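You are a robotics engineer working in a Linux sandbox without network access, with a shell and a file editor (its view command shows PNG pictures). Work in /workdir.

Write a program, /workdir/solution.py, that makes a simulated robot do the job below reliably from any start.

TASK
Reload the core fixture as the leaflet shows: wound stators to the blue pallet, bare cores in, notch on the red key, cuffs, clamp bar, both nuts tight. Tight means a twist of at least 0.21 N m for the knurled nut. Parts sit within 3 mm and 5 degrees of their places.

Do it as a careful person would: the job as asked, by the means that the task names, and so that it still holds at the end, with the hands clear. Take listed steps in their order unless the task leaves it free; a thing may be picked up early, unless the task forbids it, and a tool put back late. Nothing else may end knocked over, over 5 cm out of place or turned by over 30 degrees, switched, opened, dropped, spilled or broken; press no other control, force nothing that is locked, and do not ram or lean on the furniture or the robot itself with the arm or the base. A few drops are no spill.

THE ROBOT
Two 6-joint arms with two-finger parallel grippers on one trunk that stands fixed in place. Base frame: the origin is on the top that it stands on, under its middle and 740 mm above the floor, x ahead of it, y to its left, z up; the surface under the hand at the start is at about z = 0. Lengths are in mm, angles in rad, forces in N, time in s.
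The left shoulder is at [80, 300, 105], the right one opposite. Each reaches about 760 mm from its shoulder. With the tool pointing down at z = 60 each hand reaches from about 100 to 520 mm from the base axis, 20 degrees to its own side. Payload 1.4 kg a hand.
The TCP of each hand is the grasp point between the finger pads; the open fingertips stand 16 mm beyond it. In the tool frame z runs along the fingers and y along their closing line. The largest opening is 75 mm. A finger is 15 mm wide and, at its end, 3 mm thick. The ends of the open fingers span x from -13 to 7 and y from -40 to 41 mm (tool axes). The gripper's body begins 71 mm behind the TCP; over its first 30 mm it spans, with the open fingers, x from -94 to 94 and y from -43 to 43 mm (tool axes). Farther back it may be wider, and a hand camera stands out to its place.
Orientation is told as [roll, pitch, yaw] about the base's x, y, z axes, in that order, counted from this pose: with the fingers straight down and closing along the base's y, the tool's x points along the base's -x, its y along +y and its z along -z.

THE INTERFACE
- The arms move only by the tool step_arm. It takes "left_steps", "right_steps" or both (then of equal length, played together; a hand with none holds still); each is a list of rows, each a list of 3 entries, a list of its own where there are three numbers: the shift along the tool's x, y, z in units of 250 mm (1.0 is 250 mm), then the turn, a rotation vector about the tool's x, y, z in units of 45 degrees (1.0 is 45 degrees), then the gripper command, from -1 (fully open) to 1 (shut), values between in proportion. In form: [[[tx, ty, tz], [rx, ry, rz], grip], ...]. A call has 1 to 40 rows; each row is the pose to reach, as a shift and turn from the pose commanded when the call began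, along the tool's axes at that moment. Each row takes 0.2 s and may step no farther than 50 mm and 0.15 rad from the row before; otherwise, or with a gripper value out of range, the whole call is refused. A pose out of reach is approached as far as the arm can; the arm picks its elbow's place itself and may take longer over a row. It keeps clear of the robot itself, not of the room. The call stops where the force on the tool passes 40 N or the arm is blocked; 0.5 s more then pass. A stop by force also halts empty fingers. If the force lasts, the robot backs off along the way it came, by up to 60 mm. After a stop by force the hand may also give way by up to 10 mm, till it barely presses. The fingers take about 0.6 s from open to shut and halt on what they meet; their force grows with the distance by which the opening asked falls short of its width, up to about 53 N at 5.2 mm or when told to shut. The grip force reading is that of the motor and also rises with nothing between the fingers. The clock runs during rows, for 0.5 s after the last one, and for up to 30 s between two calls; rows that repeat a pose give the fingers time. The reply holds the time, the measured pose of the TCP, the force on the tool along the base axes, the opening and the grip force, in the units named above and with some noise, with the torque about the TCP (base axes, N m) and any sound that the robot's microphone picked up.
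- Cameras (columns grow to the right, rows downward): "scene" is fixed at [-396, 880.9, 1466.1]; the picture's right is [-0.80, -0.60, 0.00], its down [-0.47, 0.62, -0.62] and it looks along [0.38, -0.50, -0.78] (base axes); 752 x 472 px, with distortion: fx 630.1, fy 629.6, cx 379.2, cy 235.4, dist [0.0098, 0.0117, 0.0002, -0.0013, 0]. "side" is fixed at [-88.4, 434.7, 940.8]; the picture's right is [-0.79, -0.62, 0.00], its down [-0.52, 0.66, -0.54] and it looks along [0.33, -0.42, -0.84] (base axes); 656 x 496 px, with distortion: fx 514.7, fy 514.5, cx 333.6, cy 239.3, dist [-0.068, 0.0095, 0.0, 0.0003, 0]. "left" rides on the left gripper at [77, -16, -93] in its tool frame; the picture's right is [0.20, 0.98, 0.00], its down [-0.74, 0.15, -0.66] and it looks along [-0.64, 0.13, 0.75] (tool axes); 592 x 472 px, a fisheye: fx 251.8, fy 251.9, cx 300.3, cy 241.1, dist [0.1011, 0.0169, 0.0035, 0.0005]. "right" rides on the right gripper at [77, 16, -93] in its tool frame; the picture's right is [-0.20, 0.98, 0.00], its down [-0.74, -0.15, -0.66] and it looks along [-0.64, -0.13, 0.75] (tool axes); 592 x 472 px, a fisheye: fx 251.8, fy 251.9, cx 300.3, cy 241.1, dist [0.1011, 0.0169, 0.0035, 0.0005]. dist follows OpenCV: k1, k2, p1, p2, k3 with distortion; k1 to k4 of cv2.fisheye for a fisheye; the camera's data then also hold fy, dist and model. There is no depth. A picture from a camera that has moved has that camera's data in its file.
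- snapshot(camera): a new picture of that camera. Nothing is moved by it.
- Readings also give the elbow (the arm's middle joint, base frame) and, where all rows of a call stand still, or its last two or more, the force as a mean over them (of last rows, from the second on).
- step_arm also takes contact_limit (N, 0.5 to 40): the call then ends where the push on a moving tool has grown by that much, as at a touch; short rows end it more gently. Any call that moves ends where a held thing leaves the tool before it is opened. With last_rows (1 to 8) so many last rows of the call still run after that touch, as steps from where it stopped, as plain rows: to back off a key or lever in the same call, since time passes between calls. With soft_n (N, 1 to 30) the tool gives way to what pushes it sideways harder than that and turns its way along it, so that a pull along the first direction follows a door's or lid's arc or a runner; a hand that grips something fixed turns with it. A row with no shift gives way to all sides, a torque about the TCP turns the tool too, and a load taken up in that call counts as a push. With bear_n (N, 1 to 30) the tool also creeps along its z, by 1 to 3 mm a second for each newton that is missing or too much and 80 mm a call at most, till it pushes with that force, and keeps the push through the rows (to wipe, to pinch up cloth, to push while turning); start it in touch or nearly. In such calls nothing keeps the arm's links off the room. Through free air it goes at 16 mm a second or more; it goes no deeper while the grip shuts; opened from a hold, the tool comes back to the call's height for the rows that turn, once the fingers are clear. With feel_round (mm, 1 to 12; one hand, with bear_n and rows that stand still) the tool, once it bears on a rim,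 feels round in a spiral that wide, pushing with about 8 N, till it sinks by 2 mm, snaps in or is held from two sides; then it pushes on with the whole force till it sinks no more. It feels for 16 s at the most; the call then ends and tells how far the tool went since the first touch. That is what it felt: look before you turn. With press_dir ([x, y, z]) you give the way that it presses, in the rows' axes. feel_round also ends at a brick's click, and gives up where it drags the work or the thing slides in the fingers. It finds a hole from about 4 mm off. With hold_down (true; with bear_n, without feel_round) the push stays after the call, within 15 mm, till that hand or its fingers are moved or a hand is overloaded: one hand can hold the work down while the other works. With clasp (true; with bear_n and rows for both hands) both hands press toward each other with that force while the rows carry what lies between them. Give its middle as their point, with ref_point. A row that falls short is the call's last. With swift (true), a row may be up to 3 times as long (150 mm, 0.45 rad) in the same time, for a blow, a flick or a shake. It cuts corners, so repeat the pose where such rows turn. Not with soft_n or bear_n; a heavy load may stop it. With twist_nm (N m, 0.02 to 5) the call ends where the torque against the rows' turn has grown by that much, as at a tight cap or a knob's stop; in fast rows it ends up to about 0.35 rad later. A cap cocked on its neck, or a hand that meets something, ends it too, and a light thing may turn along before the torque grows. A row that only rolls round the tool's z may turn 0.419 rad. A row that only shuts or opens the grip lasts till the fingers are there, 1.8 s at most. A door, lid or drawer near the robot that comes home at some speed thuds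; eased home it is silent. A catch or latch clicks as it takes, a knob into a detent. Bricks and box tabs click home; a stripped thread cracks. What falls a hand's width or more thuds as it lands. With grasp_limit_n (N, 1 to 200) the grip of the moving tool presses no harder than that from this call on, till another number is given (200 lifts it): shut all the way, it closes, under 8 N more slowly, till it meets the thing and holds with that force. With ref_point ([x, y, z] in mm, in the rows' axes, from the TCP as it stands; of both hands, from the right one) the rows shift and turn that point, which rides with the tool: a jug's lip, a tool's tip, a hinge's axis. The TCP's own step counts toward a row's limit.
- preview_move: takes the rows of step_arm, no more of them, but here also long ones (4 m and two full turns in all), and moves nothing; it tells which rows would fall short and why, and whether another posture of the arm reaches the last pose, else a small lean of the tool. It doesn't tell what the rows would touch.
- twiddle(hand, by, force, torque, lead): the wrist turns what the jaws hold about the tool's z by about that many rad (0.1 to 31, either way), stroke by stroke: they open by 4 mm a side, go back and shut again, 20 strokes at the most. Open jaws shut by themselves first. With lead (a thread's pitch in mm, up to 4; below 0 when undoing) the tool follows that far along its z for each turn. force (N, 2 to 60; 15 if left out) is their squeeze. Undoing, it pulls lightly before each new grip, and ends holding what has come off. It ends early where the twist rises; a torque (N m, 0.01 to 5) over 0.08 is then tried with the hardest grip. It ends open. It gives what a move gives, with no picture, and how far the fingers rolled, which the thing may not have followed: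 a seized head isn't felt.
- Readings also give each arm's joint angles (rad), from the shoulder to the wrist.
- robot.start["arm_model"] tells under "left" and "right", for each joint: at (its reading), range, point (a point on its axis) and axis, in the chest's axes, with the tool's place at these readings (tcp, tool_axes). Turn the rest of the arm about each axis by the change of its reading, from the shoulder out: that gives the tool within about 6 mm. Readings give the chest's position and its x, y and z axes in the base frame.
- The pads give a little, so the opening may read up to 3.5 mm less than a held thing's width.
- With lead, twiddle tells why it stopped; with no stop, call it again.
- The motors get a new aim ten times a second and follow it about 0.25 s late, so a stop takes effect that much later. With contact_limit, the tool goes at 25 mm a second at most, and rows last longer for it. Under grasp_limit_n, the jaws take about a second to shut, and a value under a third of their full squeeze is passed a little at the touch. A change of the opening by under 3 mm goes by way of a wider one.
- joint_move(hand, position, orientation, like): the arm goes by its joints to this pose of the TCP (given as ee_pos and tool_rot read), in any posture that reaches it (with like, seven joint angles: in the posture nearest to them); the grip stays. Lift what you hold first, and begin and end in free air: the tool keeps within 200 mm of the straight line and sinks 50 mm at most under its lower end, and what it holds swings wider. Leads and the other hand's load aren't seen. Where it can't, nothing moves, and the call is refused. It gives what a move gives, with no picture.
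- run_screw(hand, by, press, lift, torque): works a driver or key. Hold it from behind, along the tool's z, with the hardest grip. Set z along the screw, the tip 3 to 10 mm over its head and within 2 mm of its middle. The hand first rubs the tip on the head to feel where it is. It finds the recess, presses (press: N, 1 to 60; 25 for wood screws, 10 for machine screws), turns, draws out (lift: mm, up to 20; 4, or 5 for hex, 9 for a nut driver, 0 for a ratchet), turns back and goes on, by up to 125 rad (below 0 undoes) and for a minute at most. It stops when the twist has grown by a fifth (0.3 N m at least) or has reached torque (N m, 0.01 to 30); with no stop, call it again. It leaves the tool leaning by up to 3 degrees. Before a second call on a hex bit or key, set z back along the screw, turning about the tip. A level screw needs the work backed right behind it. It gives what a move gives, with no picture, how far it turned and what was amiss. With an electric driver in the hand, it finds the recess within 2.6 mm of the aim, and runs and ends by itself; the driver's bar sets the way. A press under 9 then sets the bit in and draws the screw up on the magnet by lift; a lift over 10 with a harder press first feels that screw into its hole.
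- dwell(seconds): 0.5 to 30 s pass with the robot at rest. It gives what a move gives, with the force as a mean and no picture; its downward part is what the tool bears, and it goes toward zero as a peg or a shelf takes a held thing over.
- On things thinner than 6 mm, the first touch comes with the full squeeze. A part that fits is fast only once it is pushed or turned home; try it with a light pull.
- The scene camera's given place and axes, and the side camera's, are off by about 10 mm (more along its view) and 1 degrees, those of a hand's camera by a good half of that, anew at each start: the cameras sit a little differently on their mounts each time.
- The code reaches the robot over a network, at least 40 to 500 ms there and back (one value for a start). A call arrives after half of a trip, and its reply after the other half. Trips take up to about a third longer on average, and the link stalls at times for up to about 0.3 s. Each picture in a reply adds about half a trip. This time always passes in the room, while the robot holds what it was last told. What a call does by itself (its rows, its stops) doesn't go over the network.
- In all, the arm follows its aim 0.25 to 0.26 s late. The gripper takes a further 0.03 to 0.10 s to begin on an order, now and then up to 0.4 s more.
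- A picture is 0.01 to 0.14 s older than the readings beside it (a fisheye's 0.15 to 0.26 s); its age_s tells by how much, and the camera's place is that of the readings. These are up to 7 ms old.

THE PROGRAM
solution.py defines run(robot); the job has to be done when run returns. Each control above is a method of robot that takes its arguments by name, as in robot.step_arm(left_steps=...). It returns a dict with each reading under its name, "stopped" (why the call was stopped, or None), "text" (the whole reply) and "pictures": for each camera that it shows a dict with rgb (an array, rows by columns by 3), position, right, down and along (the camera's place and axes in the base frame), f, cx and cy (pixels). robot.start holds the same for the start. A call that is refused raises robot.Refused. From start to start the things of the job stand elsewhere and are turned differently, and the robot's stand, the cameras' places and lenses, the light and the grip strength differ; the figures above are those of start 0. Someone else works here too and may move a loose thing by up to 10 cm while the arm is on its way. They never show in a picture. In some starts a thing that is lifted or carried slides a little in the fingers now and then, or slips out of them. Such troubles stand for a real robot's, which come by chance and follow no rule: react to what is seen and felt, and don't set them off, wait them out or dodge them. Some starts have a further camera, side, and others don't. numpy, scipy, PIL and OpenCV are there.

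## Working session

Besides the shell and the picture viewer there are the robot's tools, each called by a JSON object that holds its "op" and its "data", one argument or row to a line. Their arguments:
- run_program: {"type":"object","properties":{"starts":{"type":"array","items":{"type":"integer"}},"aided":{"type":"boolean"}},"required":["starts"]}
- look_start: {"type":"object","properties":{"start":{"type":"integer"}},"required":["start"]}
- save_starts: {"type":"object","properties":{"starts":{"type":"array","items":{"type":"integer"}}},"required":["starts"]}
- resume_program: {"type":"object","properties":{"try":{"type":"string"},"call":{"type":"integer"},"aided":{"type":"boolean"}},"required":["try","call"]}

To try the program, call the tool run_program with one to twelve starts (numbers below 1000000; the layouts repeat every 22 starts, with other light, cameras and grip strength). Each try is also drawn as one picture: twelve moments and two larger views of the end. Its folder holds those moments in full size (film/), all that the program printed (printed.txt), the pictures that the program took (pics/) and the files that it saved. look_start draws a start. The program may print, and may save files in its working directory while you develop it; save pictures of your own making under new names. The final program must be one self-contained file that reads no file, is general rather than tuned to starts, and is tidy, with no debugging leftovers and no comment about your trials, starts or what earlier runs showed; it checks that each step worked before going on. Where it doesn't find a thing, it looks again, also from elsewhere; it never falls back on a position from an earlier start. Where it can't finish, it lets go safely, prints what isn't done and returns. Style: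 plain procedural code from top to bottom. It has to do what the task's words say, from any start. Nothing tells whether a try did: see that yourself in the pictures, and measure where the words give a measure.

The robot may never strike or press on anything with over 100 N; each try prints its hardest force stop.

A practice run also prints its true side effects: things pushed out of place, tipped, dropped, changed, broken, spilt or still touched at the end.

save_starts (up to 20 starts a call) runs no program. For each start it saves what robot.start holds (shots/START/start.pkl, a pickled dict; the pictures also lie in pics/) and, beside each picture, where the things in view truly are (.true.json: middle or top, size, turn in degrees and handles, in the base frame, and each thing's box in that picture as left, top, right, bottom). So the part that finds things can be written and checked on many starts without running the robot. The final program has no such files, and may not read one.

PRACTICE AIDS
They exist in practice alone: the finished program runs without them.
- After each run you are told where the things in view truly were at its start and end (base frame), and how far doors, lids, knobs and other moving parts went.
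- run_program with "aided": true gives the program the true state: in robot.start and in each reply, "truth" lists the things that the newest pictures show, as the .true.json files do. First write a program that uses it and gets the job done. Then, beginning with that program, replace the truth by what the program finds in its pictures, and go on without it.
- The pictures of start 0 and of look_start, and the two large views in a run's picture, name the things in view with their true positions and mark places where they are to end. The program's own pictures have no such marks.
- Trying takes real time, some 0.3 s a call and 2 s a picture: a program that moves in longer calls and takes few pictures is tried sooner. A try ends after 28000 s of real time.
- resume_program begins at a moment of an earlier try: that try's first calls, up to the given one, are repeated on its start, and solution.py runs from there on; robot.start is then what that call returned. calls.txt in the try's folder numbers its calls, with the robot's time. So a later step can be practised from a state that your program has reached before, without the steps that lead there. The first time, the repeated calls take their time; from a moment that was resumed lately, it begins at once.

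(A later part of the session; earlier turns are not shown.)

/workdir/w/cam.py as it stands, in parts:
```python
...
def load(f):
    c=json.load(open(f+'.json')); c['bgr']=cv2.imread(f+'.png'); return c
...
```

```bash
cd /workdir; cat src/h_task.py; cat w/wrap.py w/devsol.py w/build.py w/rep.sh
```

```text
# ---------------------------------------------------------------- looking for parts

def forget(part):
    world["parts"] = [other for other in world["parts"] if other is not part]


def look_at(robot, target, sight, distance, leeway=1.0):
    """A view of a point from about a direction, or None if no hand gets within the leeway of that."""
    choice = viewpoint(target, unit(sight), distance)
    if not choice or choice[2] > leeway:
        return None
    take_turn(robot, choice[0], choice[1], 75)
    return look(robot, choice[0])


def search(robot, kind, targets, sight=UP):
    """Looks at one point of the bench after the other till one more part of a kind is found."""
    known = len(parts_of(kind))
    for target in targets:
        if view := look_at(robot, target * [1, 1, 0], sight, 270):
            discover(kind, [view])
        if len(parts_of(kind)) > known:
            return True
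    return False


def search_bench(robot, kind):
    """Searches the whole bench from above, then from either side."""
    middle = stand_pose("fixture")[0] * [0, 1, 0]
    rows = [middle + [x, y, 0] for y in (-380, -130, 130, 380) for x in (190, 430)]
    return any(search(robot, kind, rows[::order], np.array(sight))
               for order, sight in ((1, [0, 0, 1]), (-1, [-0.2, 0.5, 1]), (1, [-0.2, -0.5, 1])))


def search_near(robot, part, view=None):
    """Gives a part up as not being where it was thought, and looks for it round there."""
    forget(part)
    known = len(parts_of(part["kind"]))
    if view:
        discover(part["kind"], [view])
    if len(parts_of(part["kind"])) == known:
        search(robot, part["kind"], part["pose"][0] + [[0, 0, 0], [40, 80, 0], [-40, -80, 0]])


def find_again(part, view):
    """Updates a part's pose from a close view. False if the part isn't there."""
    kind, solids, before = part["kind"], all_solids(part), part["pose"]
    spread = (4, 4, 2, 0.015, 0.015, 0.04) if kind == "bar" else (5, 5, 2.5, 0.1, 0.1, 0.1)
    before = before[0] + max(0, -carry(before, hull_points(kind))[:, 2].min()) * UP, before[1]
    pose, score = track_part(kind, before, [view], solids, spread)
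    if kind != "bar":
        pose, score = levelled(kind, pose, score, [view], solids, 0.6)
        if score < 0.6 and (wider := search_part(kind, before[0], [view], solids, (8, 8, 6)))[1] > score + 0.05:
            pose, score = wider
        if kind == "stator" and pose[1][:, 2] @ before[1][:, 2] < 0 and tilt_of(pose) > 0.8:
            pose = pose[0], pose[1] @ turn(0, np.pi)
        pose = headed(kind, pose, [view], before)
    part.update(pose=pose if score > 0.3 else part["pose"], score=score)
    return score > 0.3


def find_top(robot, part):
    """Looks at the ends of a stator that lies on its side, and takes the one with the leads as its top."""
    marks = {}
    for sign in (1, -1):
        sight = unit(unit(sign * part["pose"][1][:, 2] * [1, 1, 0]) + 0.8 * UP)
        view = look_at(robot, part["pose"][0], sight, 180, 0.4)
        if view and find_again(part, view):
            marks[sign] = lead_marks((part["pose"][0], part["pose"][1] * [1, sign, sign]), view)
            if marks[sign] > 0.35:
                break
    if marks.get(-1, 0.2) > marks.get(1, 0.2):
        part["pose"] = part["pose"][0], part["pose"][1] @ turn(0, np.pi)
    part["sure"] = True


# ---------------------------------------------------------------- picking

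HOVER = 50
GRIP_LEAST = np.array([9, 0.008, 9, 0.008, 0.012, 0.06])
SEAT_LEAST = np.array([9, 9, 9, 0.005, 0.006, 0.02])


def joints_for(hand, pose, hold):
    return inverse(hand, compose(pose, invert(hold)))


def held_pose(hand):
    return compose(tool_pose(hand), arms[hand]["hold"])


def holding(hand):
    return abs(arms[hand]["width"] + 1 - SHAPES[arms[hand]["part"]["kind"]]["width"]) < 5


def approach(robot, part, seat):
    """Brings a hand over a part and looks at it from there. Gives the plan for it, or None."""
    settled = None
    for _ in range(5):
        if part["kind"] == "stator" and tilt_of(part["pose"]) > 1.1 and not part["sure"]:
            find_top(robot, part)
            settled = None
        plan = plan_part(part, seat, settled)
        if plan["cost"] > COST_LIMIT:
            return None
        hand = plan["hand"]
        hover = lifted(hand, joints_for(hand, part["pose"], plan["hold"]), HOVER)
        if hand == settled and abs(hover - true_joints(hand)) @ [350, 350, 300, 100, 70, 50] < 50:
            return plan
        settled = hand if take_turn(robot, hand, hover, SHAPES[part["kind"]]["opening"]) else None
        if settled and not find_again(part, view := look(robot, hand)):
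            search_near(robot, part, view)
            return None
    return None


def let_go(robot, hand, pose):
    """Opens the fingers and lifts them clear of a part, which is then thought to be at a pose."""
    arm, part = arms[hand], arms[hand]["part"]
    part.update(hand=None, pose=pose)
    arm["part"] = None
    set_opening(robot, hand, SHAPES[part["kind"]]["opening"])
    rise(robot, hand, HOVER)


def pick(robot, plan):
    """Grips a part from the hover and lifts it. False if it isn't in the hand then."""
    hand, part, hold = plan["hand"], plan["part"], plan["hold"]
    q = joints_for(hand, part["pose"], hold)
    if not (follow(robot, hand, [lifted(hand, q, HOVER - 8)])
            and follow(robot, hand, [lifted(hand, q, height) for height in (28, 14, 0)], 10)
            and norm(compose(tool_pose(hand), hold)[0] - part["pose"][0]) < 10
            and steer(robot, hand, hold, part["pose"], GRIP_LEAST)):
        rise(robot, hand, HOVER)
        return False
    set_opening(robot, hand, 0)
    part["hand"] = hand
    arms[hand].update(part=part, hold=hold)
    if not (holding(hand) and rise(robot, hand, 40) and holding(hand)):
        let_go(robot, hand, part["pose"])
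        return False
    return True


# ---------------------------------------------------------------- placing

def measure_hold(robot, hand):
    """Looks at the held part and at what is under it, and updates how the part sits in the hand."""
    arm, view = arms[hand], look(robot, hand)
    kind, inside = arm["part"]["kind"], dict(view, pose=mount_pose(hand), clear=view["lit"])
    before = arm["hold"][0] * [1, 0, 1], arm["hold"][1]
    hold, score = track_part(kind, before, [inside], NO_SOLIDS, (3, 1, 3, 0.02, 0.07, 0.05))
    if score < 0.5:
        wider = track_part(kind, before, [inside], NO_SOLIDS, (7, 1, 7, 0.04, 0.25, 0.12))
        hold, score = wider if wider[1] > score + 0.04 else (hold, score)
    arm["part"]["score"] = score
    if score > 0.25:
        arm["hold"] = hold


def bring(robot, hand, goal, height):
    """Carries the held part to a height over a goal and measures it there. False if it doesn't get there."""
    for _ in range(3):
        before = arms[hand]["hold"]
        q = joints_for(hand, goal, before)
        if joint_room(q) < 0 or not travel(robot, hand, lifted(hand, q, height)) or not holding(hand):
            return False
        measure_hold(robot, hand)
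        if norm(difference(arms[hand]["hold"], before) * [1, 1, 1, 50, 50, 50]) < 8:
            break
    return joint_room(joints_for(hand, goal, arms[hand]["hold"])) > 0


def wobble(robot, hand, goal, bearing):
    """Lowers the held part into its seat, circling and leaning, so that its low edge finds the way in."""
    hold, shape = arms[hand]["hold"], SHAPES[arms[hand]["part"]["kind"]]
    heights = np.r_[np.linspace(5, -5, 32) + shape["entry"], np.linspace(shape["entry"] - 5, shape["depth"], 9)[1:]]
    angles, share = np.arange(40) * np.pi / 4, np.clip(np.linspace(39 / 8, 0, 40), 0, 1)[:, None]
    lean = np.tile(shape["lean"] * np.array([np.sin(bearing), -np.cos(bearing)]), (40, 1))
    steps = share * np.c_[shape["circle"] * np.cos(angles), shape["circle"] * np.sin(angles), 0 * angles,
                          lean, shape["swing"] * np.sin(0.7 * angles)]
    route = joints_for(hand, nudge(goal, steps + heights[:, None] * np.eye(6)[2]), hold)
    return (joint_room(route).min() > -0.05 and follow(robot, hand, [lifted(hand, route[0], 6), route[0]], 8)
            and follow(robot, hand, list(route)))


def is_seated(part, seat, view):
    """Whether a view shows a part in its seat. If not, its pose is set to what the view shows."""
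    kind, goal = part["kind"], part["pose"]
    pose, edges = fit_part(kind, goal, [view], all_solids(part), (1, 1, 1, 0.015, 0.015, 0.015))
    score = quality(kind, pose, [view], edges, 0.6)
    find_again(part, view)
    off = difference(part["pose"], goal)
    near = norm(off[:3]) < 4.5 and norm(off[3:5]) < 0.1
    twist = difference(headed(kind, pose, [view], goal), goal)[5]
    part["check"] = (score, part["score"], off, twist)
    return score > 0.25 and (near or score > part["score"] - 0.05) and abs(twist) < 0.12


def tighten(robot, hand):
    """Runs the held nut down its stud till it is tight. Leaves the fingers open."""
    arm = arms[hand]
    for by in (6, 31, 31):
        reply = robot.twiddle(hand=hand, by=by, force=15, torque=0.4, lead=1.25)
        note_readings(reply)
        arm.update(aim=arm["joints"], adrift=True)
        if reply["stopped"]:
            break
    return True


def insert(robot, plan):
    """Tries to get the held part down into its seat. Gives the seated pose, or None."""
    hand, seat, kind = plan["hand"], plan["seat"], plan["part"]["kind"]
    spin = compose(invert(seat_pose(seat)), plan["goal"])
    for attempt in range(4):
        if bring(robot, hand, compose(seat_pose(seat), spin), SHAPES[kind]["entry"] + 24):
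            goal = compose(seat_pose(seat), spin)
            if wobble(robot, hand, goal, heading_of(seat_pose(seat)) + (0, 1.6, -1.6, 0)[attempt]):
                if kind == "nut" or held_pose(hand)[0][2] < goal[0][2] + 3:
                    return goal
            rise(robot, hand, SHAPES[kind]["entry"] + 15)
        elif holding(hand):
            rots = turn(2, YAWS[::36 // SHAPES[kind]["alike"]])
            goal = easiest_goal(hand, compose(seat_pose(seat), (np.zeros((len(rots), 3)), rots)))
            if not goal:
                break
            spin = compose(invert(seat_pose(seat)), goal)
        if not holding(hand):
            break
    return None


def set_down(robot, hand, goal):
    """Stands the held part on the bench, at the goal or else on another free spot."""
    arm, part = arms[hand], arms[hand]["part"]
    for _ in range(3):
        goal = goal or spare_goal(hand)
        if goal and bring(robot, hand, goal, 30) or not holding(hand):
            break
        goal = None
    if not holding(hand):
        return False
    goal = goal or resting(part["kind"], (held_pose(hand)[0] * [1, 1, 0], held_pose(hand)[1]))
    q = np.nan_to_num(joints_for(hand, nudge(goal, -3 * np.eye(6)[2]), arm["hold"]) - true_joints(hand)) + true_joints(hand)
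    follow(robot, hand, [lifted(hand, q, 12), q], 6)
    let_go(robot, hand, (np.r_[goal[0][:2], SHAPES[part["kind"]]["rest"]], turn(2, heading_of(goal))))
    return True


def deliver(robot, plan):
    """Takes the held part to its seat and checks it there, or else stands it on the bench."""
    hand, part, seat = plan["hand"], plan["part"], plan["seat"]
    if seat and (goal := insert(robot, plan)):
        done = part["kind"] != "nut" or tighten(robot, hand)
        let_go(robot, hand, goal)
        view = look(robot, hand)
        part["pose"] = seat_pose(seat)[0], goal[1]
        part["seat"] = seat if is_seated(part, seat, view) and done else None
    elif not (holding(hand) and set_down(robot, hand, None if seat else plan["goal"])):
        let_go(robot, hand, held_pose(hand))
        search_near(robot, part)


# ---------------------------------------------------------------- the job

def move_part(robot, part, seat):
    plan = approach(robot, part, seat)
    if plan and pick(robot, plan):
        deliver(robot, plan)
        return True
    return False


def make_room(robot, part, seat):
    """Moves aside the loose part that crowds another part or its seat the most."""
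    others = [(min(gap_between(other, part["kind"], pose) for pose in (part["pose"], seat_pose(seat))), other)
              for other in loose_parts() if other is not part and other["kind"] != "bar"]
    gap, other = min(others, key=lambda item: item[0], default=(99, None))
    return gap < 25 and move_part(robot, other, None)


def fill_seats(robot, kind):
    """Puts all parts of a kind in their seats. False if that fails."""
    for _ in range(3 * WANTED[kind] + 6):
        if not free_seats(kind) or not (loose_parts(kind) or search_bench(robot, kind)):
            break
        part, seat = choose_move(kind)
        if not move_part(robot, part, seat) and any(other is part for other in world["parts"]):
            part["misses"] += 1
            if part["misses"] == 2:
                make_room(robot, part, seat)
            if part["misses"] == 4:
                world["ghosts"].append(part["pose"][0])
                search_near(robot, part)
    return not free_seats(kind)


def run(robot):
    prepare_shapes()
    reset_belief()
    reset_arms(robot)
    if not map_bench(survey(robot)):
        print("Not done: the fixture or the pallet was not found.")
        return
    for kind in WANTED:
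        if not fill_seats(robot, kind):
            print("Not done:", kind)
    for hand in HANDS:
        park(robot, hand)
"""dev wrapper: logs calls, views and states of sol.py"""
import pickle, time, traceback, copy, numpy as np, cv2
np.set_printoptions(precision=1,suppress=True,linewidth=200)
cv2.setNumThreads(1)
class Log:
    def __init__(s,robot,sol,n0=0):
        s.robot,s.sol,s.n=robot,sol,n0; s.start=robot.start; s.Refused=robot.Refused; s.f=open('log.pk','wb'); s.t=open('trace.txt','w'); s.t0=time.time(); s.depth=0
    def put(s,*a): pickle.dump(a,s.f); s.f.flush()
    def say(s,*a): print('[%d]'%s.n,*a,file=s.t,flush=True)
    def __getattr__(s,name):
        def call(**k):
            try: r=getattr(s.robot,name)(**k)
            except s.Refused as e: s.say('REFUSED',name,e); s.put('refused',s.n,name,k,str(e)); raise
            s.n+=1; d={a:b for a,b in r.items() if a not in('pictures','truth')}
            if name=='snapshot': d['pictures']={c:dict(p,rgb=np.array(p['rgb'])) for c,p in r['pictures'].items()}
            s.put('call',s.n,name,k,d)
            if r.get('stopped'): s.say('STOPPED',name,r['stopped'])
            extra=[l for l in r['text'].split('\n') if l and not l.startswith(('left','right','clock','chest')) and name!='snapshot']
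            if extra: s.say(name,' | '.join(extra)[:400])
            return r
        return call
def instrument(L):
    S=L.sol
    def state(room=False): return dict(belief=S.belief,arms=S.arms,world={k:v for k,v in S.world.items() if room or k!='room'})
    def hook(name,after=None,before=None):
        f=getattr(S,name)
        def g(*a,**k):
            b=before(*a,**k) if before else None
            r=f(*a,**k)
            if after: after(r,b,*a,**k)
            return r
        setattr(S,name,g)
    def P(p): return '%s t%.0f y%.0f'%(p[0],np.degrees(S.tilt_of(p)),np.degrees(S.heading_of(p)))
    def rel(hand):
        a=S.arms[hand]; g=L.plan; now=S.compose(S.tool_pose(hand),a['hold']); goal=g['goal']
        if g['seat']: goal=(S.seat_pose(g['seat'])[0],goal[1])
        return '%s r%s'%(now[0]-goal[0],np.degrees(S.to_vector(now[1]@goal[1].T)).round().astype(int))
    def a_cmd(r,b,robot,hand,aims,*a,**k):
        arm=S.arms[hand]; L.put('cmd',L.n,hand,b,aims,arm['joints'],arm['way'],arm['part'] and arm['part']['kind'],r is not None)
        L.reply=r
    hook('command',a_cmd,lambda robot,hand,*a,**k:(S.arms[hand]['aim'],S.arms[hand]['joints']))
    def a_look(v,b,robot,hand): L.view=v; L.put('look',L.n,hand,{k:v[k] for k in('hand','joints','way','width','pose','tool','fit')},state())
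    hook('look',a_look)
    def a_map(r,b,views):
        L.put('map',L.n,[{k:v[k] for k in('hand','joints','way','width')} for v in views],state(True))
        L.say('map',r,'%.0fs'%(time.time()-L.t0),'; '.join('%s%s%.2f'%(p['kind'],p['pose'][0].round(),p['score']) for p in S.world.get('parts',[])))
    hook('map_bench',a_map)
    hook('choose_move',None,lambda kind:L.put('state',L.n,kind,state()))
    def a_plan(r,b,part,*a,**k): L.plan=r; L.say('plan',part['kind'],P(part['pose']),r.get('hand'),'c%.0f'%r['cost'],'seat',r.get('seat'),'th%.1f'%np.arccos(-r['hold'][1][2,2].clip(-1,1)) if 'hold' in r else '','' if r.get('seat',1) else P(r['goal']))
    hook('plan_part',a_plan)
    def a_find(r,b,part,view,*a,**k):
        L.put('fit',L.n,part['kind'],part['pose'],part['score'],False); L.say(' find',r,'s%.2f'%part['score'],'d',part['pose'][0]-b[0],'r',np.degrees(S.to_vector(part['pose'][1]@b[1].T)),'t%.0f'%np.degrees(S.tilt_of(part['pose'])),'loc%s'%np.round(view['fit']))
    hook('find_again',a_find,lambda part,*a,**k:part['pose'])
    def a_hold(r,b,robot,hand,*a,**k):
        arm=S.arms[hand]; h=arm['hold']; n=L.plan['hold']; L.put('fit',L.n,arm['part']['kind'],h,arm['part']['score'],True)
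        L.say(' hold','s%.2f'%arm['part']['score'],'d',h[0]-n[0],'r',np.degrees(S.to_vector(h[1]@n[1].T)),'loc%s'%np.round(L.view['fit']),'now',rel(hand))
    hook('measure_hold',a_hold)
    def b_open(robot,hand,o):
        if o==0:
            g=L.plan; now=S.compose(S.invert(S.tool_pose(hand)),g['part']['pose']); L.say(' shut at',now[0]-g['hold'][0])
    hook('set_opening',lambda r,b,robot,hand,o:L.say(' width %.1f'%r) if o==0 else 0,b_open)
    hook('pick',lambda r,b,*a:0 if r else L.say('PICK FAILED'))
    def a_wob(r,b,robot,hand,*a): L.say('  wobble',bool(r),rel(hand),'F',L.reply and np.array(L.reply[hand+'_contact_force']),'w%.1f'%S.arms[hand]['width'])
    hook('wobble',a_wob)
    def a_seat(r,b,part,*a): c=part['check']; L.say('SEATED' if r else 'NOT SEATED',part['kind'],'tight %.2f free %.2f'%c[:2],c[2][:3],np.degrees(c[2][3:]),'tw%.1f'%np.degrees(c[3]))
    hook('is_seated',a_seat)
    def a_disc(r,b,kind,views):
        if len(views)==1:
            new=S.parts_of(kind)[b:]; L.say(' discover',kind,['%s s%.2f'%(P(p['pose']),p['score']) for p in new])
            for p in new: L.put('fit',L.n,kind,p['pose'],p['score'],False)
    hook('discover',a_disc,lambda kind,views:len(S.parts_of(kind)))
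    hook('lead_marks',lambda r,*a:L.say(' leads %.2f'%r))
    for name in ('search_near','search_bench','make_room','set_down','spare_goal'): hook(name,None,lambda *a,name=name:L.say(name.upper()))
    hook('bring',lambda r,*a:r or L.say('BRING FAILED'))
    hook('tighten',lambda r,b,robot,hand:L.say(' tighten',r,rel(hand)))
def records(run):
    f=open(f'/workdir/runs/{run}/log.pk','rb')
    while True:
        try: yield pickle.load(f)
        except EOFError: return
def restore(S,run,n):
    room=None
    for r in records(run):
        if r[0]=='map': room=r[3]['world']['room']
        if r[0] in('state','look') and r[1]==n: st=r[-1]
    S.prepare_shapes(); S.belief.update(st['belief']); S.arms.update(st['arms']); S.world.update(st['world'])
    if room is not None: S.world['room']=room
def guarded(robot,sol,work,n0=0):
    L=Log(robot,sol,n0); instrument(L)
    try: work(L)
    except Exception: L.say(traceback.format_exc()); print('EXC',traceback.format_exc()[-300:])
    L.put('state',L.n,'end',dict(belief=sol.belief,arms=sol.arms,world={k:v for k,v in sol.world.items() if k!='room'})); L.say('end %.0fs real %.0fs cpu'%(time.time()-L.t0,time.process_time()))
import os, sys, shutil
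os.environ['OPENBLAS_NUM_THREADS']='1'
sys.path.insert(0,'/workdir/w')
import sol, wrap
def run(robot):
    shutil.copy('/workdir/w/sol.py','sol_used.txt')
    wrap.guarded(robot,sol,sol.run)
import glob,sys
src=''.join(open(f).read() for f in sorted(glob.glob('/workdir/src/[a-z]_*.py')))
open('/workdir/w/sol.py','w').write(src.rstrip()+'\n')
#!/bin/bash
# rep.sh run  : notable lines
for d in /workdir/runs/$1*; do echo "== $d  seated: $(grep -c '] SEATED' $d/trace.txt) wobbles: $(grep -c wobble $d/trace.txt)"; grep -E "NOT SEATED|FAILED|STOPPED|REFUSED|SEARCH|MAKE_ROOM|SET_DOWN|SPARE|discover|leads|find False|Error|twiddle|tighten|] end|out of reach|map False|wobble False" $d/trace.txt | cut -c1-${2:-170}; done
```

```bash
cd /workdir; grep -n "core" runs/015_start131/trace.txt | head -5; awk '/plan core/{f=1} f' runs/015_start131/trace.txt | head -110 | cut -c1-170
```

```text
1:[40] map True 135s stator[150. -23.  25.]0.63; stator[ 314. -347.   26.]0.56; stator[433.  82.  25.]0.44; stator[ 395. -497.   25.]0.35; core[323. -52.  11.]0.63; core[242.  93.  14.]0.53; core[ 65. 147.  13.]0.50; cuff[ 337. -135.    8.]0.82; cuff[ 366. -267.    9.]0.70; cuff[ 336. -223.    8.]0.68; cuff[ 118. -122.    6.]0.66; bar[ 422. -137.   -1.]0.88; nut[ 178. -332.    8.]0.65; nut[ 409. -418.    9.]0.59
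73:[160] plan core [322.7 -52.3  11.5] t0 y-150 right c4 seat ('core', 0) th0.2 
75:[162] plan core [320.5 -48.2  13.3] t0 y-151 right c0 seat ('core', 0) th0.2 
81:[174] SEATED core tight 0.49 free 0.45 [-0.5  0.5  0.2] [-0.1  1.1 -0.5] tw0.1
82:[174] plan core [242.4  93.3  13.8] t0 y10 right c6 seat ('core', 3) th0.0 
[160] plan core [322.7 -52.3  11.5] t0 y-150 right c4 seat ('core', 0) th0.2 
[162]  find True s0.61 d [-2.2  4.1  1.8] r [ 0.   0.  -0.7] t0 loc[198.  56.   1.]
[162] plan core [320.5 -48.2  13.3] t0 y-151 right c0 seat ('core', 0) th0.2 
[164]  shut at [ 1.1 -1.9 -2.4]
[165]  width 55.2
[168]  hold s0.49 d [ 0.7 -0.1 -2.5] r [-0.7 -0.6 -0.4] loc[204. 141.   2.] now [-0.8  1.4 29.7] r[0 0 1]
[171]   wobble True [ 0.4 -0.1  0.7] r[0 0 0] F [-4.  -2.3  2. ] w55.2
[174]  find True s0.45 d [-0.5  0.5  0.2] r [-0.1  1.1 -0.5] t1 loc[253. 174.   3.]
[174] SEATED core tight 0.49 free 0.45 [-0.5  0.5  0.2] [-0.1  1.1 -0.5] tw0.1
[174] plan core [242.4  93.3  13.8] t0 y10 right c6 seat ('core', 3) th0.0 
[176]  find True s0.40 d [0.8 4.7 2.4] r [4.8 0.6 2.1] t5 loc[41. 30.  2.]
[176] plan core [243.2  98.1  16.2] t5 y12 right c1 seat ('core', 3) th0.0 
[178]  find True s0.41 d [-1.8 -0.8  1.4] r [-0.5 -0.2 -0.2] t4 loc[27. 19.  2.]
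[178] plan core [241.4  97.2  17.6] t4 y12 right c2 seat ('core', 3) th0.0 
[180]  shut at [-0.3 -1.2 -0.3]
[181]  width 55.6
[184]  hold s0.48 d [-0.7  0.3 -2.1] r [-0.8  3.3  1.3] loc[206. 148.   3.] now [-0.5  1.  30.3] r[-4 -1 -1]
[187]   wobble True [-0.8  1.   0.5] r[ 0 -1  0] F [-3.4 -2.4 -0.4] w55.6
[190]  find True s0.57 d [-0.6  1.3 -0.7] r [0.1 0.1 0.9] t0 loc[196.  97.   5.]
[190] SEATED core tight 0.54 free 0.57 [-0.6  1.3 -0.7] [0.1 0.1 0.9] tw1.0
[190] plan core [ 64.5 147.1  12.7] t0 y121 left c17 seat ('core', 2) th0.3 
[193]  find True s0.72 d [ 1.3  2.7 -0.5] r [ 0.   0.  -0.8] t0 loc[13. 11.  0.]
[193] plan core [ 65.9 149.8  12.2] t0 y121 left c22 seat ('core', 2) th0.3 
[196]  shut at [-0.8  0.6  0.6]
[197]  width 55.0
[200]  hold s0.61 d [1.5 0.4 1.2] r [ 0.6  3.9 -2.3] loc[352. 129.   1.] now [-0.   2.3 29.6] r[-1 -3  2]
[203]   wobble True [ 0.7 -3.6 10. ] r[-1 -2  0] F [-0.5 -6.5  3.3] w54.9
[206]  hold s0.59 d [1.5 0.4 1.1] r [ 1.   3.9 -2.2] loc[370. 112.   1.] now [-0.9 -1.2 28.7] r[-2  0  0]
[206]   wobble False [-0.9 -1.2 28.7] r[-2  0  0] F [-0.6  0.2 -0.6] w54.9
[209]  hold s0.58 d [1.5 0.4 1.1] r [ 1.1  3.9 -2.2] loc[373. 119.   1.] now [-1.3 -0.9 34.4] r[-2  0  0]
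[212]   wobble True [-1.  -3.5 10.3] r[-2  0  0] F [-1.3  2.8  0.2] w54.9
[215]  hold s0.58 d [1.6 0.3 0.9] r [ 1.3  5.  -2.3] loc[363. 126.   3.] now [-0.5  0.4 31.8] r[-1 -1  0]
[218]   wobble True [ 0.6 -2.9 10.1] r[-1 -2  0] F [-1.5 -2.1  2.2] w54.9
[219] SET_DOWN
[219] SPARE_GOAL
[222]  hold s0.57 d [1.6 0.4 2.1] r [ 1.2  6.6 -2.7] loc[0. 0. 0.] now [-111.3  624.6   -2.9] r[-1 -1  1]
[225] plan core [130.  490.   12.5] t0 y0 left c4 seat ('core', 2) th0.2 
[227]  find True s0.59 d [-0.3 -1.2 -0. ] r [ 1.5  1.7 -0.1] t2 loc[213.  25.   0.]
[227] plan core [129.7 488.8  12.5] t2 y-0 left c-1 seat ('core', 2) th0.2 
[230]  shut at [ 0.5  1.1 -0.1]
[231]  width 55.0
[235]  hold s0.54 d [-1.2  0.2 -0.3] r [-0.2 -0.6 -0.7] loc[381.  72.   0.] now [-2.   0.6 30.3] r[0 0 1]
[238]   wobble True [ 3.3 -3.1 10.4] r[-2 -2  0] F [-1.5  4.9  1.5] w55.0
[241]  hold s0.52 d [-1.2  0.4 -0.1] r [ 0.1  1.5 -0.3] loc[395.  64.   1.] now [-0.6  0.7 31. ] r[ 1  2 -1]
[244]   wobble True [ 3.4 -3.8 10. ] r[-2 -1  0] F [ 2.4 -7.4  4.4] w55.0
[247]  hold s0.55 d [-1.1  0.3 -0.4] r [ 0.6  2.3 -0.1] loc[401.  84.   1.] now [ 0.3 -0.4 35.6] r[-1  0 -1]
[250]   wobble True [ 1.5 -4.5 10.4] r[-2 -1  0] F [-2.3  6.9 -0.8] w55.4
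[253]  hold s0.53 d [-1.   0.4 -0.7] r [ 0.2  2.9 -0.2] loc[401. 103.   2.] now [-0.4  0.3 35.9] r[0 0 0]
[256]   wobble True [ 3.7 -3.6 10.3] r[-2 -2  0] F [-2.   6.3  0.3] w55.2
[257] SET_DOWN
[257] SPARE_GOAL
[259]  hold s0.55 d [-0.8  0.6 -0.5] r [0.1 5.  0. ] loc[0. 0. 0.] now [219.6 389.9  -1.9] r[1 2 0]
[262] plan core [460.  250.   12.5] t0 y0 left c2 seat ('core', 2) th0.2 
[264]  find True s0.56 d [-4.6 -0.5  2.3] r [0.  0.  0.7] t0 loc[50. 33.  1.]
[264] plan core [455.4 249.5  14.8] t0 y1 left c-3 seat ('core', 2) th0.2 
[266]  shut at [-0.2  1.6  1. ]
[267]  width 55.1
[270]  hold s0.51 d [-1.   0.3 -1.6] r [ 0.1  1.2 -0. ] loc[225.  63.   2.] now [-3.5 -2.6 33.8] r[1 1 0]
[273]   wobble True [ 1.4 -4.1 11.3] r[-2 -1  0] F [-3.   6.2 -2.1] w55.1
[276]  hold s0.40 d [-0.9  0.2 -3.2] r [-0.3 -0.4 -2.6] loc[203.  59.   1.] now [-0.6  0.8 37.3] r[-2  0  3]
[279]   wobble True [ 1.2 -4.  11.8] r[-2 -1  0] F [ 2.7 -6.8  5.4] w55.1
[282]  hold s0.52 d [-1.2  0.3 -2.2] r [ 0.1  0.2 -1.1] loc[216.  50.   1.] now [-0.4  0.5 33.4] r[ 0  0 -1]
[285]   wobble True [-0.1 -5.1 11. ] r[-2  0  0] F [-2.9  7.3 -1.6] w55.2
[288]  hold s0.43 d [-1.2  0.2 -3.2] r [-0.1  0.9 -2. ] loc[210.  45.   1.] now [ 0.1 -1.  37.6] r[0 0 1]
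[291]   wobble True [ 1.3 -4.2 12. ] r[-2 -1  0] F [-2.6  7.  -1.3] w55.2
[292] SET_DOWN
[292] SPARE_GOAL
[294]  hold s0.55 d [-1.8  0.7  1.5] r [ 0.2  2.3 -0.6] loc[54. 29.  0.] now [220.3 386.4  -4.4] r[ 2  1 -1]
[297] plan core [460.  250.   12.5] t0 y0 left c2 seat ('core', 2) th0.2 
[299]  find True s0.60 d [-2.4 -1.3  2.1] r [ 0. -0.  0.] t0 loc[56. 29.  1.]
[299] plan core [457.6 248.7  14.6] t0 y0 left c-3 seat ('core', 2) th0.2 
[301]  shut at [-0.3  1.3  2.1]
[302]  width 55.4
[305]  hold s0.50 d [0.1 0.3 1.5] r [-0.1  1.1 -0.9] loc[319.  95.   0.] now [-4.9  3.1 28.1] r[2 0 1]
[308]   wobble True [ 1.5 -4.  11.5] r[-2 -1  0] F [-3.9  6.6 -1. ] w55.4
[311]  hold s0.51 d [-0.   0.3  1. ] r [ 0.  -0.4 -1.1] loc[305.  88.   0.] now [-0.3 -1.1 34.8] r[-2  0  0]
[311]   wobble False [-0.3 -1.1 34.8] r[-2  0  0] F [-2.6  4.9 -4.1] w55.4
[314]  hold s0.49 d [0.  0.3 0.9] r [ 0.1 -0.1 -1.2] loc[320.  73.   1.] now [-1.   3.  29.7] r[1 0 0]
[317]   wobble True [-0.  -5.5 10.3] r[-2  0  0] F [-2.8  6.6 -2.5] w55.4
[320]  hold s0.54 d [-0.1  0.3  0.7] r [ 0.1  1.7 -1. ] loc[307.  63.   1.] now [ 0.7 -1.5 35.2] r[1 0 0]
[323]   wobble True [ 1.3 -4.6 10.2] r[-2 -1  0] F [-2.9  6.4 -1.7] w55.5
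[324] SET_DOWN
[324] SPARE_GOAL
[326]  hold s0.54 d [-0.3  0.5  0.4] r [ 0.2  3.  -0.9] loc[24. 16.  0.] now [219.8 387.9  -1.4] r[1 0 1]
[329] plan core [460.  250.   12.5] t0 y0 left c2 seat ('core', 2) th0.2 
[331]  find True s0.59 d [-1.7 -2.2  2.6] r [ 0.  0. -1.] t0 loc[55. 30.  1.]
[331] plan core [458.3 247.8  15.1] t0 y-1 left c-3 seat ('core', 2) th0.2 
[333]  shut at [-0.7  1.4  0.9]
[334]  width 55.1
[337]  hold s0.52 d [ 0.1  0.4 -0.7] r [-0.3  0.7 -1.2] loc[308.  87.   1.] now [-5.2 -0.1 32.3] r[1 0 1]
[340]   wobble True [ 1.7 -4.1 11.9] r[-2 -1  0] F [-1.7  4.2  1. ] w55.2
[343]  hold s0.52 d [-0.   0.3 -1. ] r [-0.4 -1.1 -1.2] loc[304.  87.   0.] now [-0.2  1.1 35.4] r[-2  0  0]
[343]   wobble False [-0.2  1.1 35.4] r[-2  0  0] F [-4.1  8.1 -5.4] w55.2
[346]  hold s0.51 d [ 0.1  0.4 -1.1] r [-0.2 -0.8 -1.2] loc[315.  73.   2.] now [ 0.2  2.3 30.3] r[0 0 0]
[349]   wobble True [ 0.  -5.5 10.7] r[-2 -1  0] F [-3.3  6.8 -2.3] w55.2
[352]  hold s0.51 d [ 0.3  0.4 -1.5] r [-0.2  1.3 -1. ] loc[311.  93.   1.] now [-2.   2.5 30.7] r[ 2  0 -1]
[355]   wobble True [ 1.3 -3.9 11.6] r[-2 -1  0] F [-2.9  6.7 -0.8] w55.6
[356] SET_DOWN
[356] SPARE_GOAL
[358]  hold s0.55 d [-0.3  0.6 -1.4] r [ 0.2  1.2 -1.3] loc[22. 15.  0.] now [219.3 387.5  -0.7] r[0 1 1]
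[361] plan core [460.  250.   12.5] t0 y0 left c2 seat ('core', 2) th0.2 
[363]  find True s0.57 d [1.1 2.1 1.7] r [ 0.   0.  -1.4] t0 loc[48. 34.  1.]
[363] plan core [461.1 252.1  14.2] t0 y-1 left c-3 seat ('core', 2) th0.2 
[365]  shut at [-0.   1.2  1.3]
[366]  width 55.0
[369]  hold s0.50 d [2.8 0.4 0.7] r [-0.2  1.4 -1.3] loc[228.  66.   3.] now [-3.8  1.7 31.7] r[1 0 1]
[372]   wobble True [ 1.7 -4.4 10.8] r[-2 -1  0] F [-1.2  3.1  1.6] w55.0
[375]  hold s0.52 d [2.8 0.3 0.4] r [-0.4  1.4 -1.5] loc[217.  60.   1.] now [-0.4  0.7 34.4] r[0 0 0]
[378]   wobble True [ 1.9 -4.4 11. ] r[-2 -1  0] F [ 2.6 -6.7  3.8] w55.0
[381]  hold s0.50 d [2.7 0.4 0.5] r [-0.5 -0.5 -1.3] loc[214.  54.   0.] now [-0.5 -0.8 35.5] r[-2 -1  0]
```

View /workdir/start0/pics/000_side.png

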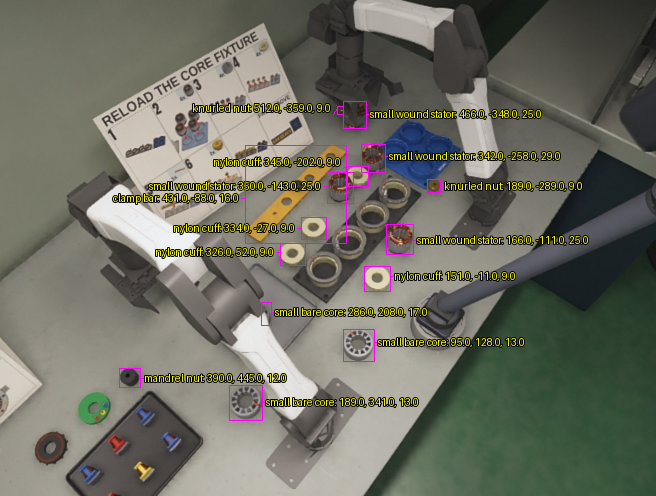

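```bash
cd /workdir/w; cat t14.py; python t14.py 015_start131 174 200 235; python - <<'E'
import json,glob
for s in (21,13):
    f=sorted(glob.glob(f'/workdir/shots/{s}/pics/*.true.json'))
    seen={}
    for x in f:
        d=json.load(open(x))
        for t in (d if isinstance(d,list) else d.get('things',d)):
            seen[(t['name'],tuple(t.get('middle',t.get('top'))))]=t
    print(s)
    for k,t in sorted(seen.items()):
        if any(w in k[0] for w in ('core','stator','cuff','knurled','bar')): print(' ',k,t.get('size'),t.get('turn'))
E
```

```text
from dev import *
N=[int(a) for a in sys.argv[2:]]; V=runviews(sys.argv[1],N)
mont([shot(V[n],3,90,o,gain=1.3) for o in (False,True) for n in N],len(N),'a.png')Traceback (most recent call last):
  File "<stdin>", line 8, in <module>
TypeError: 'NoneType' object is not iterable
```

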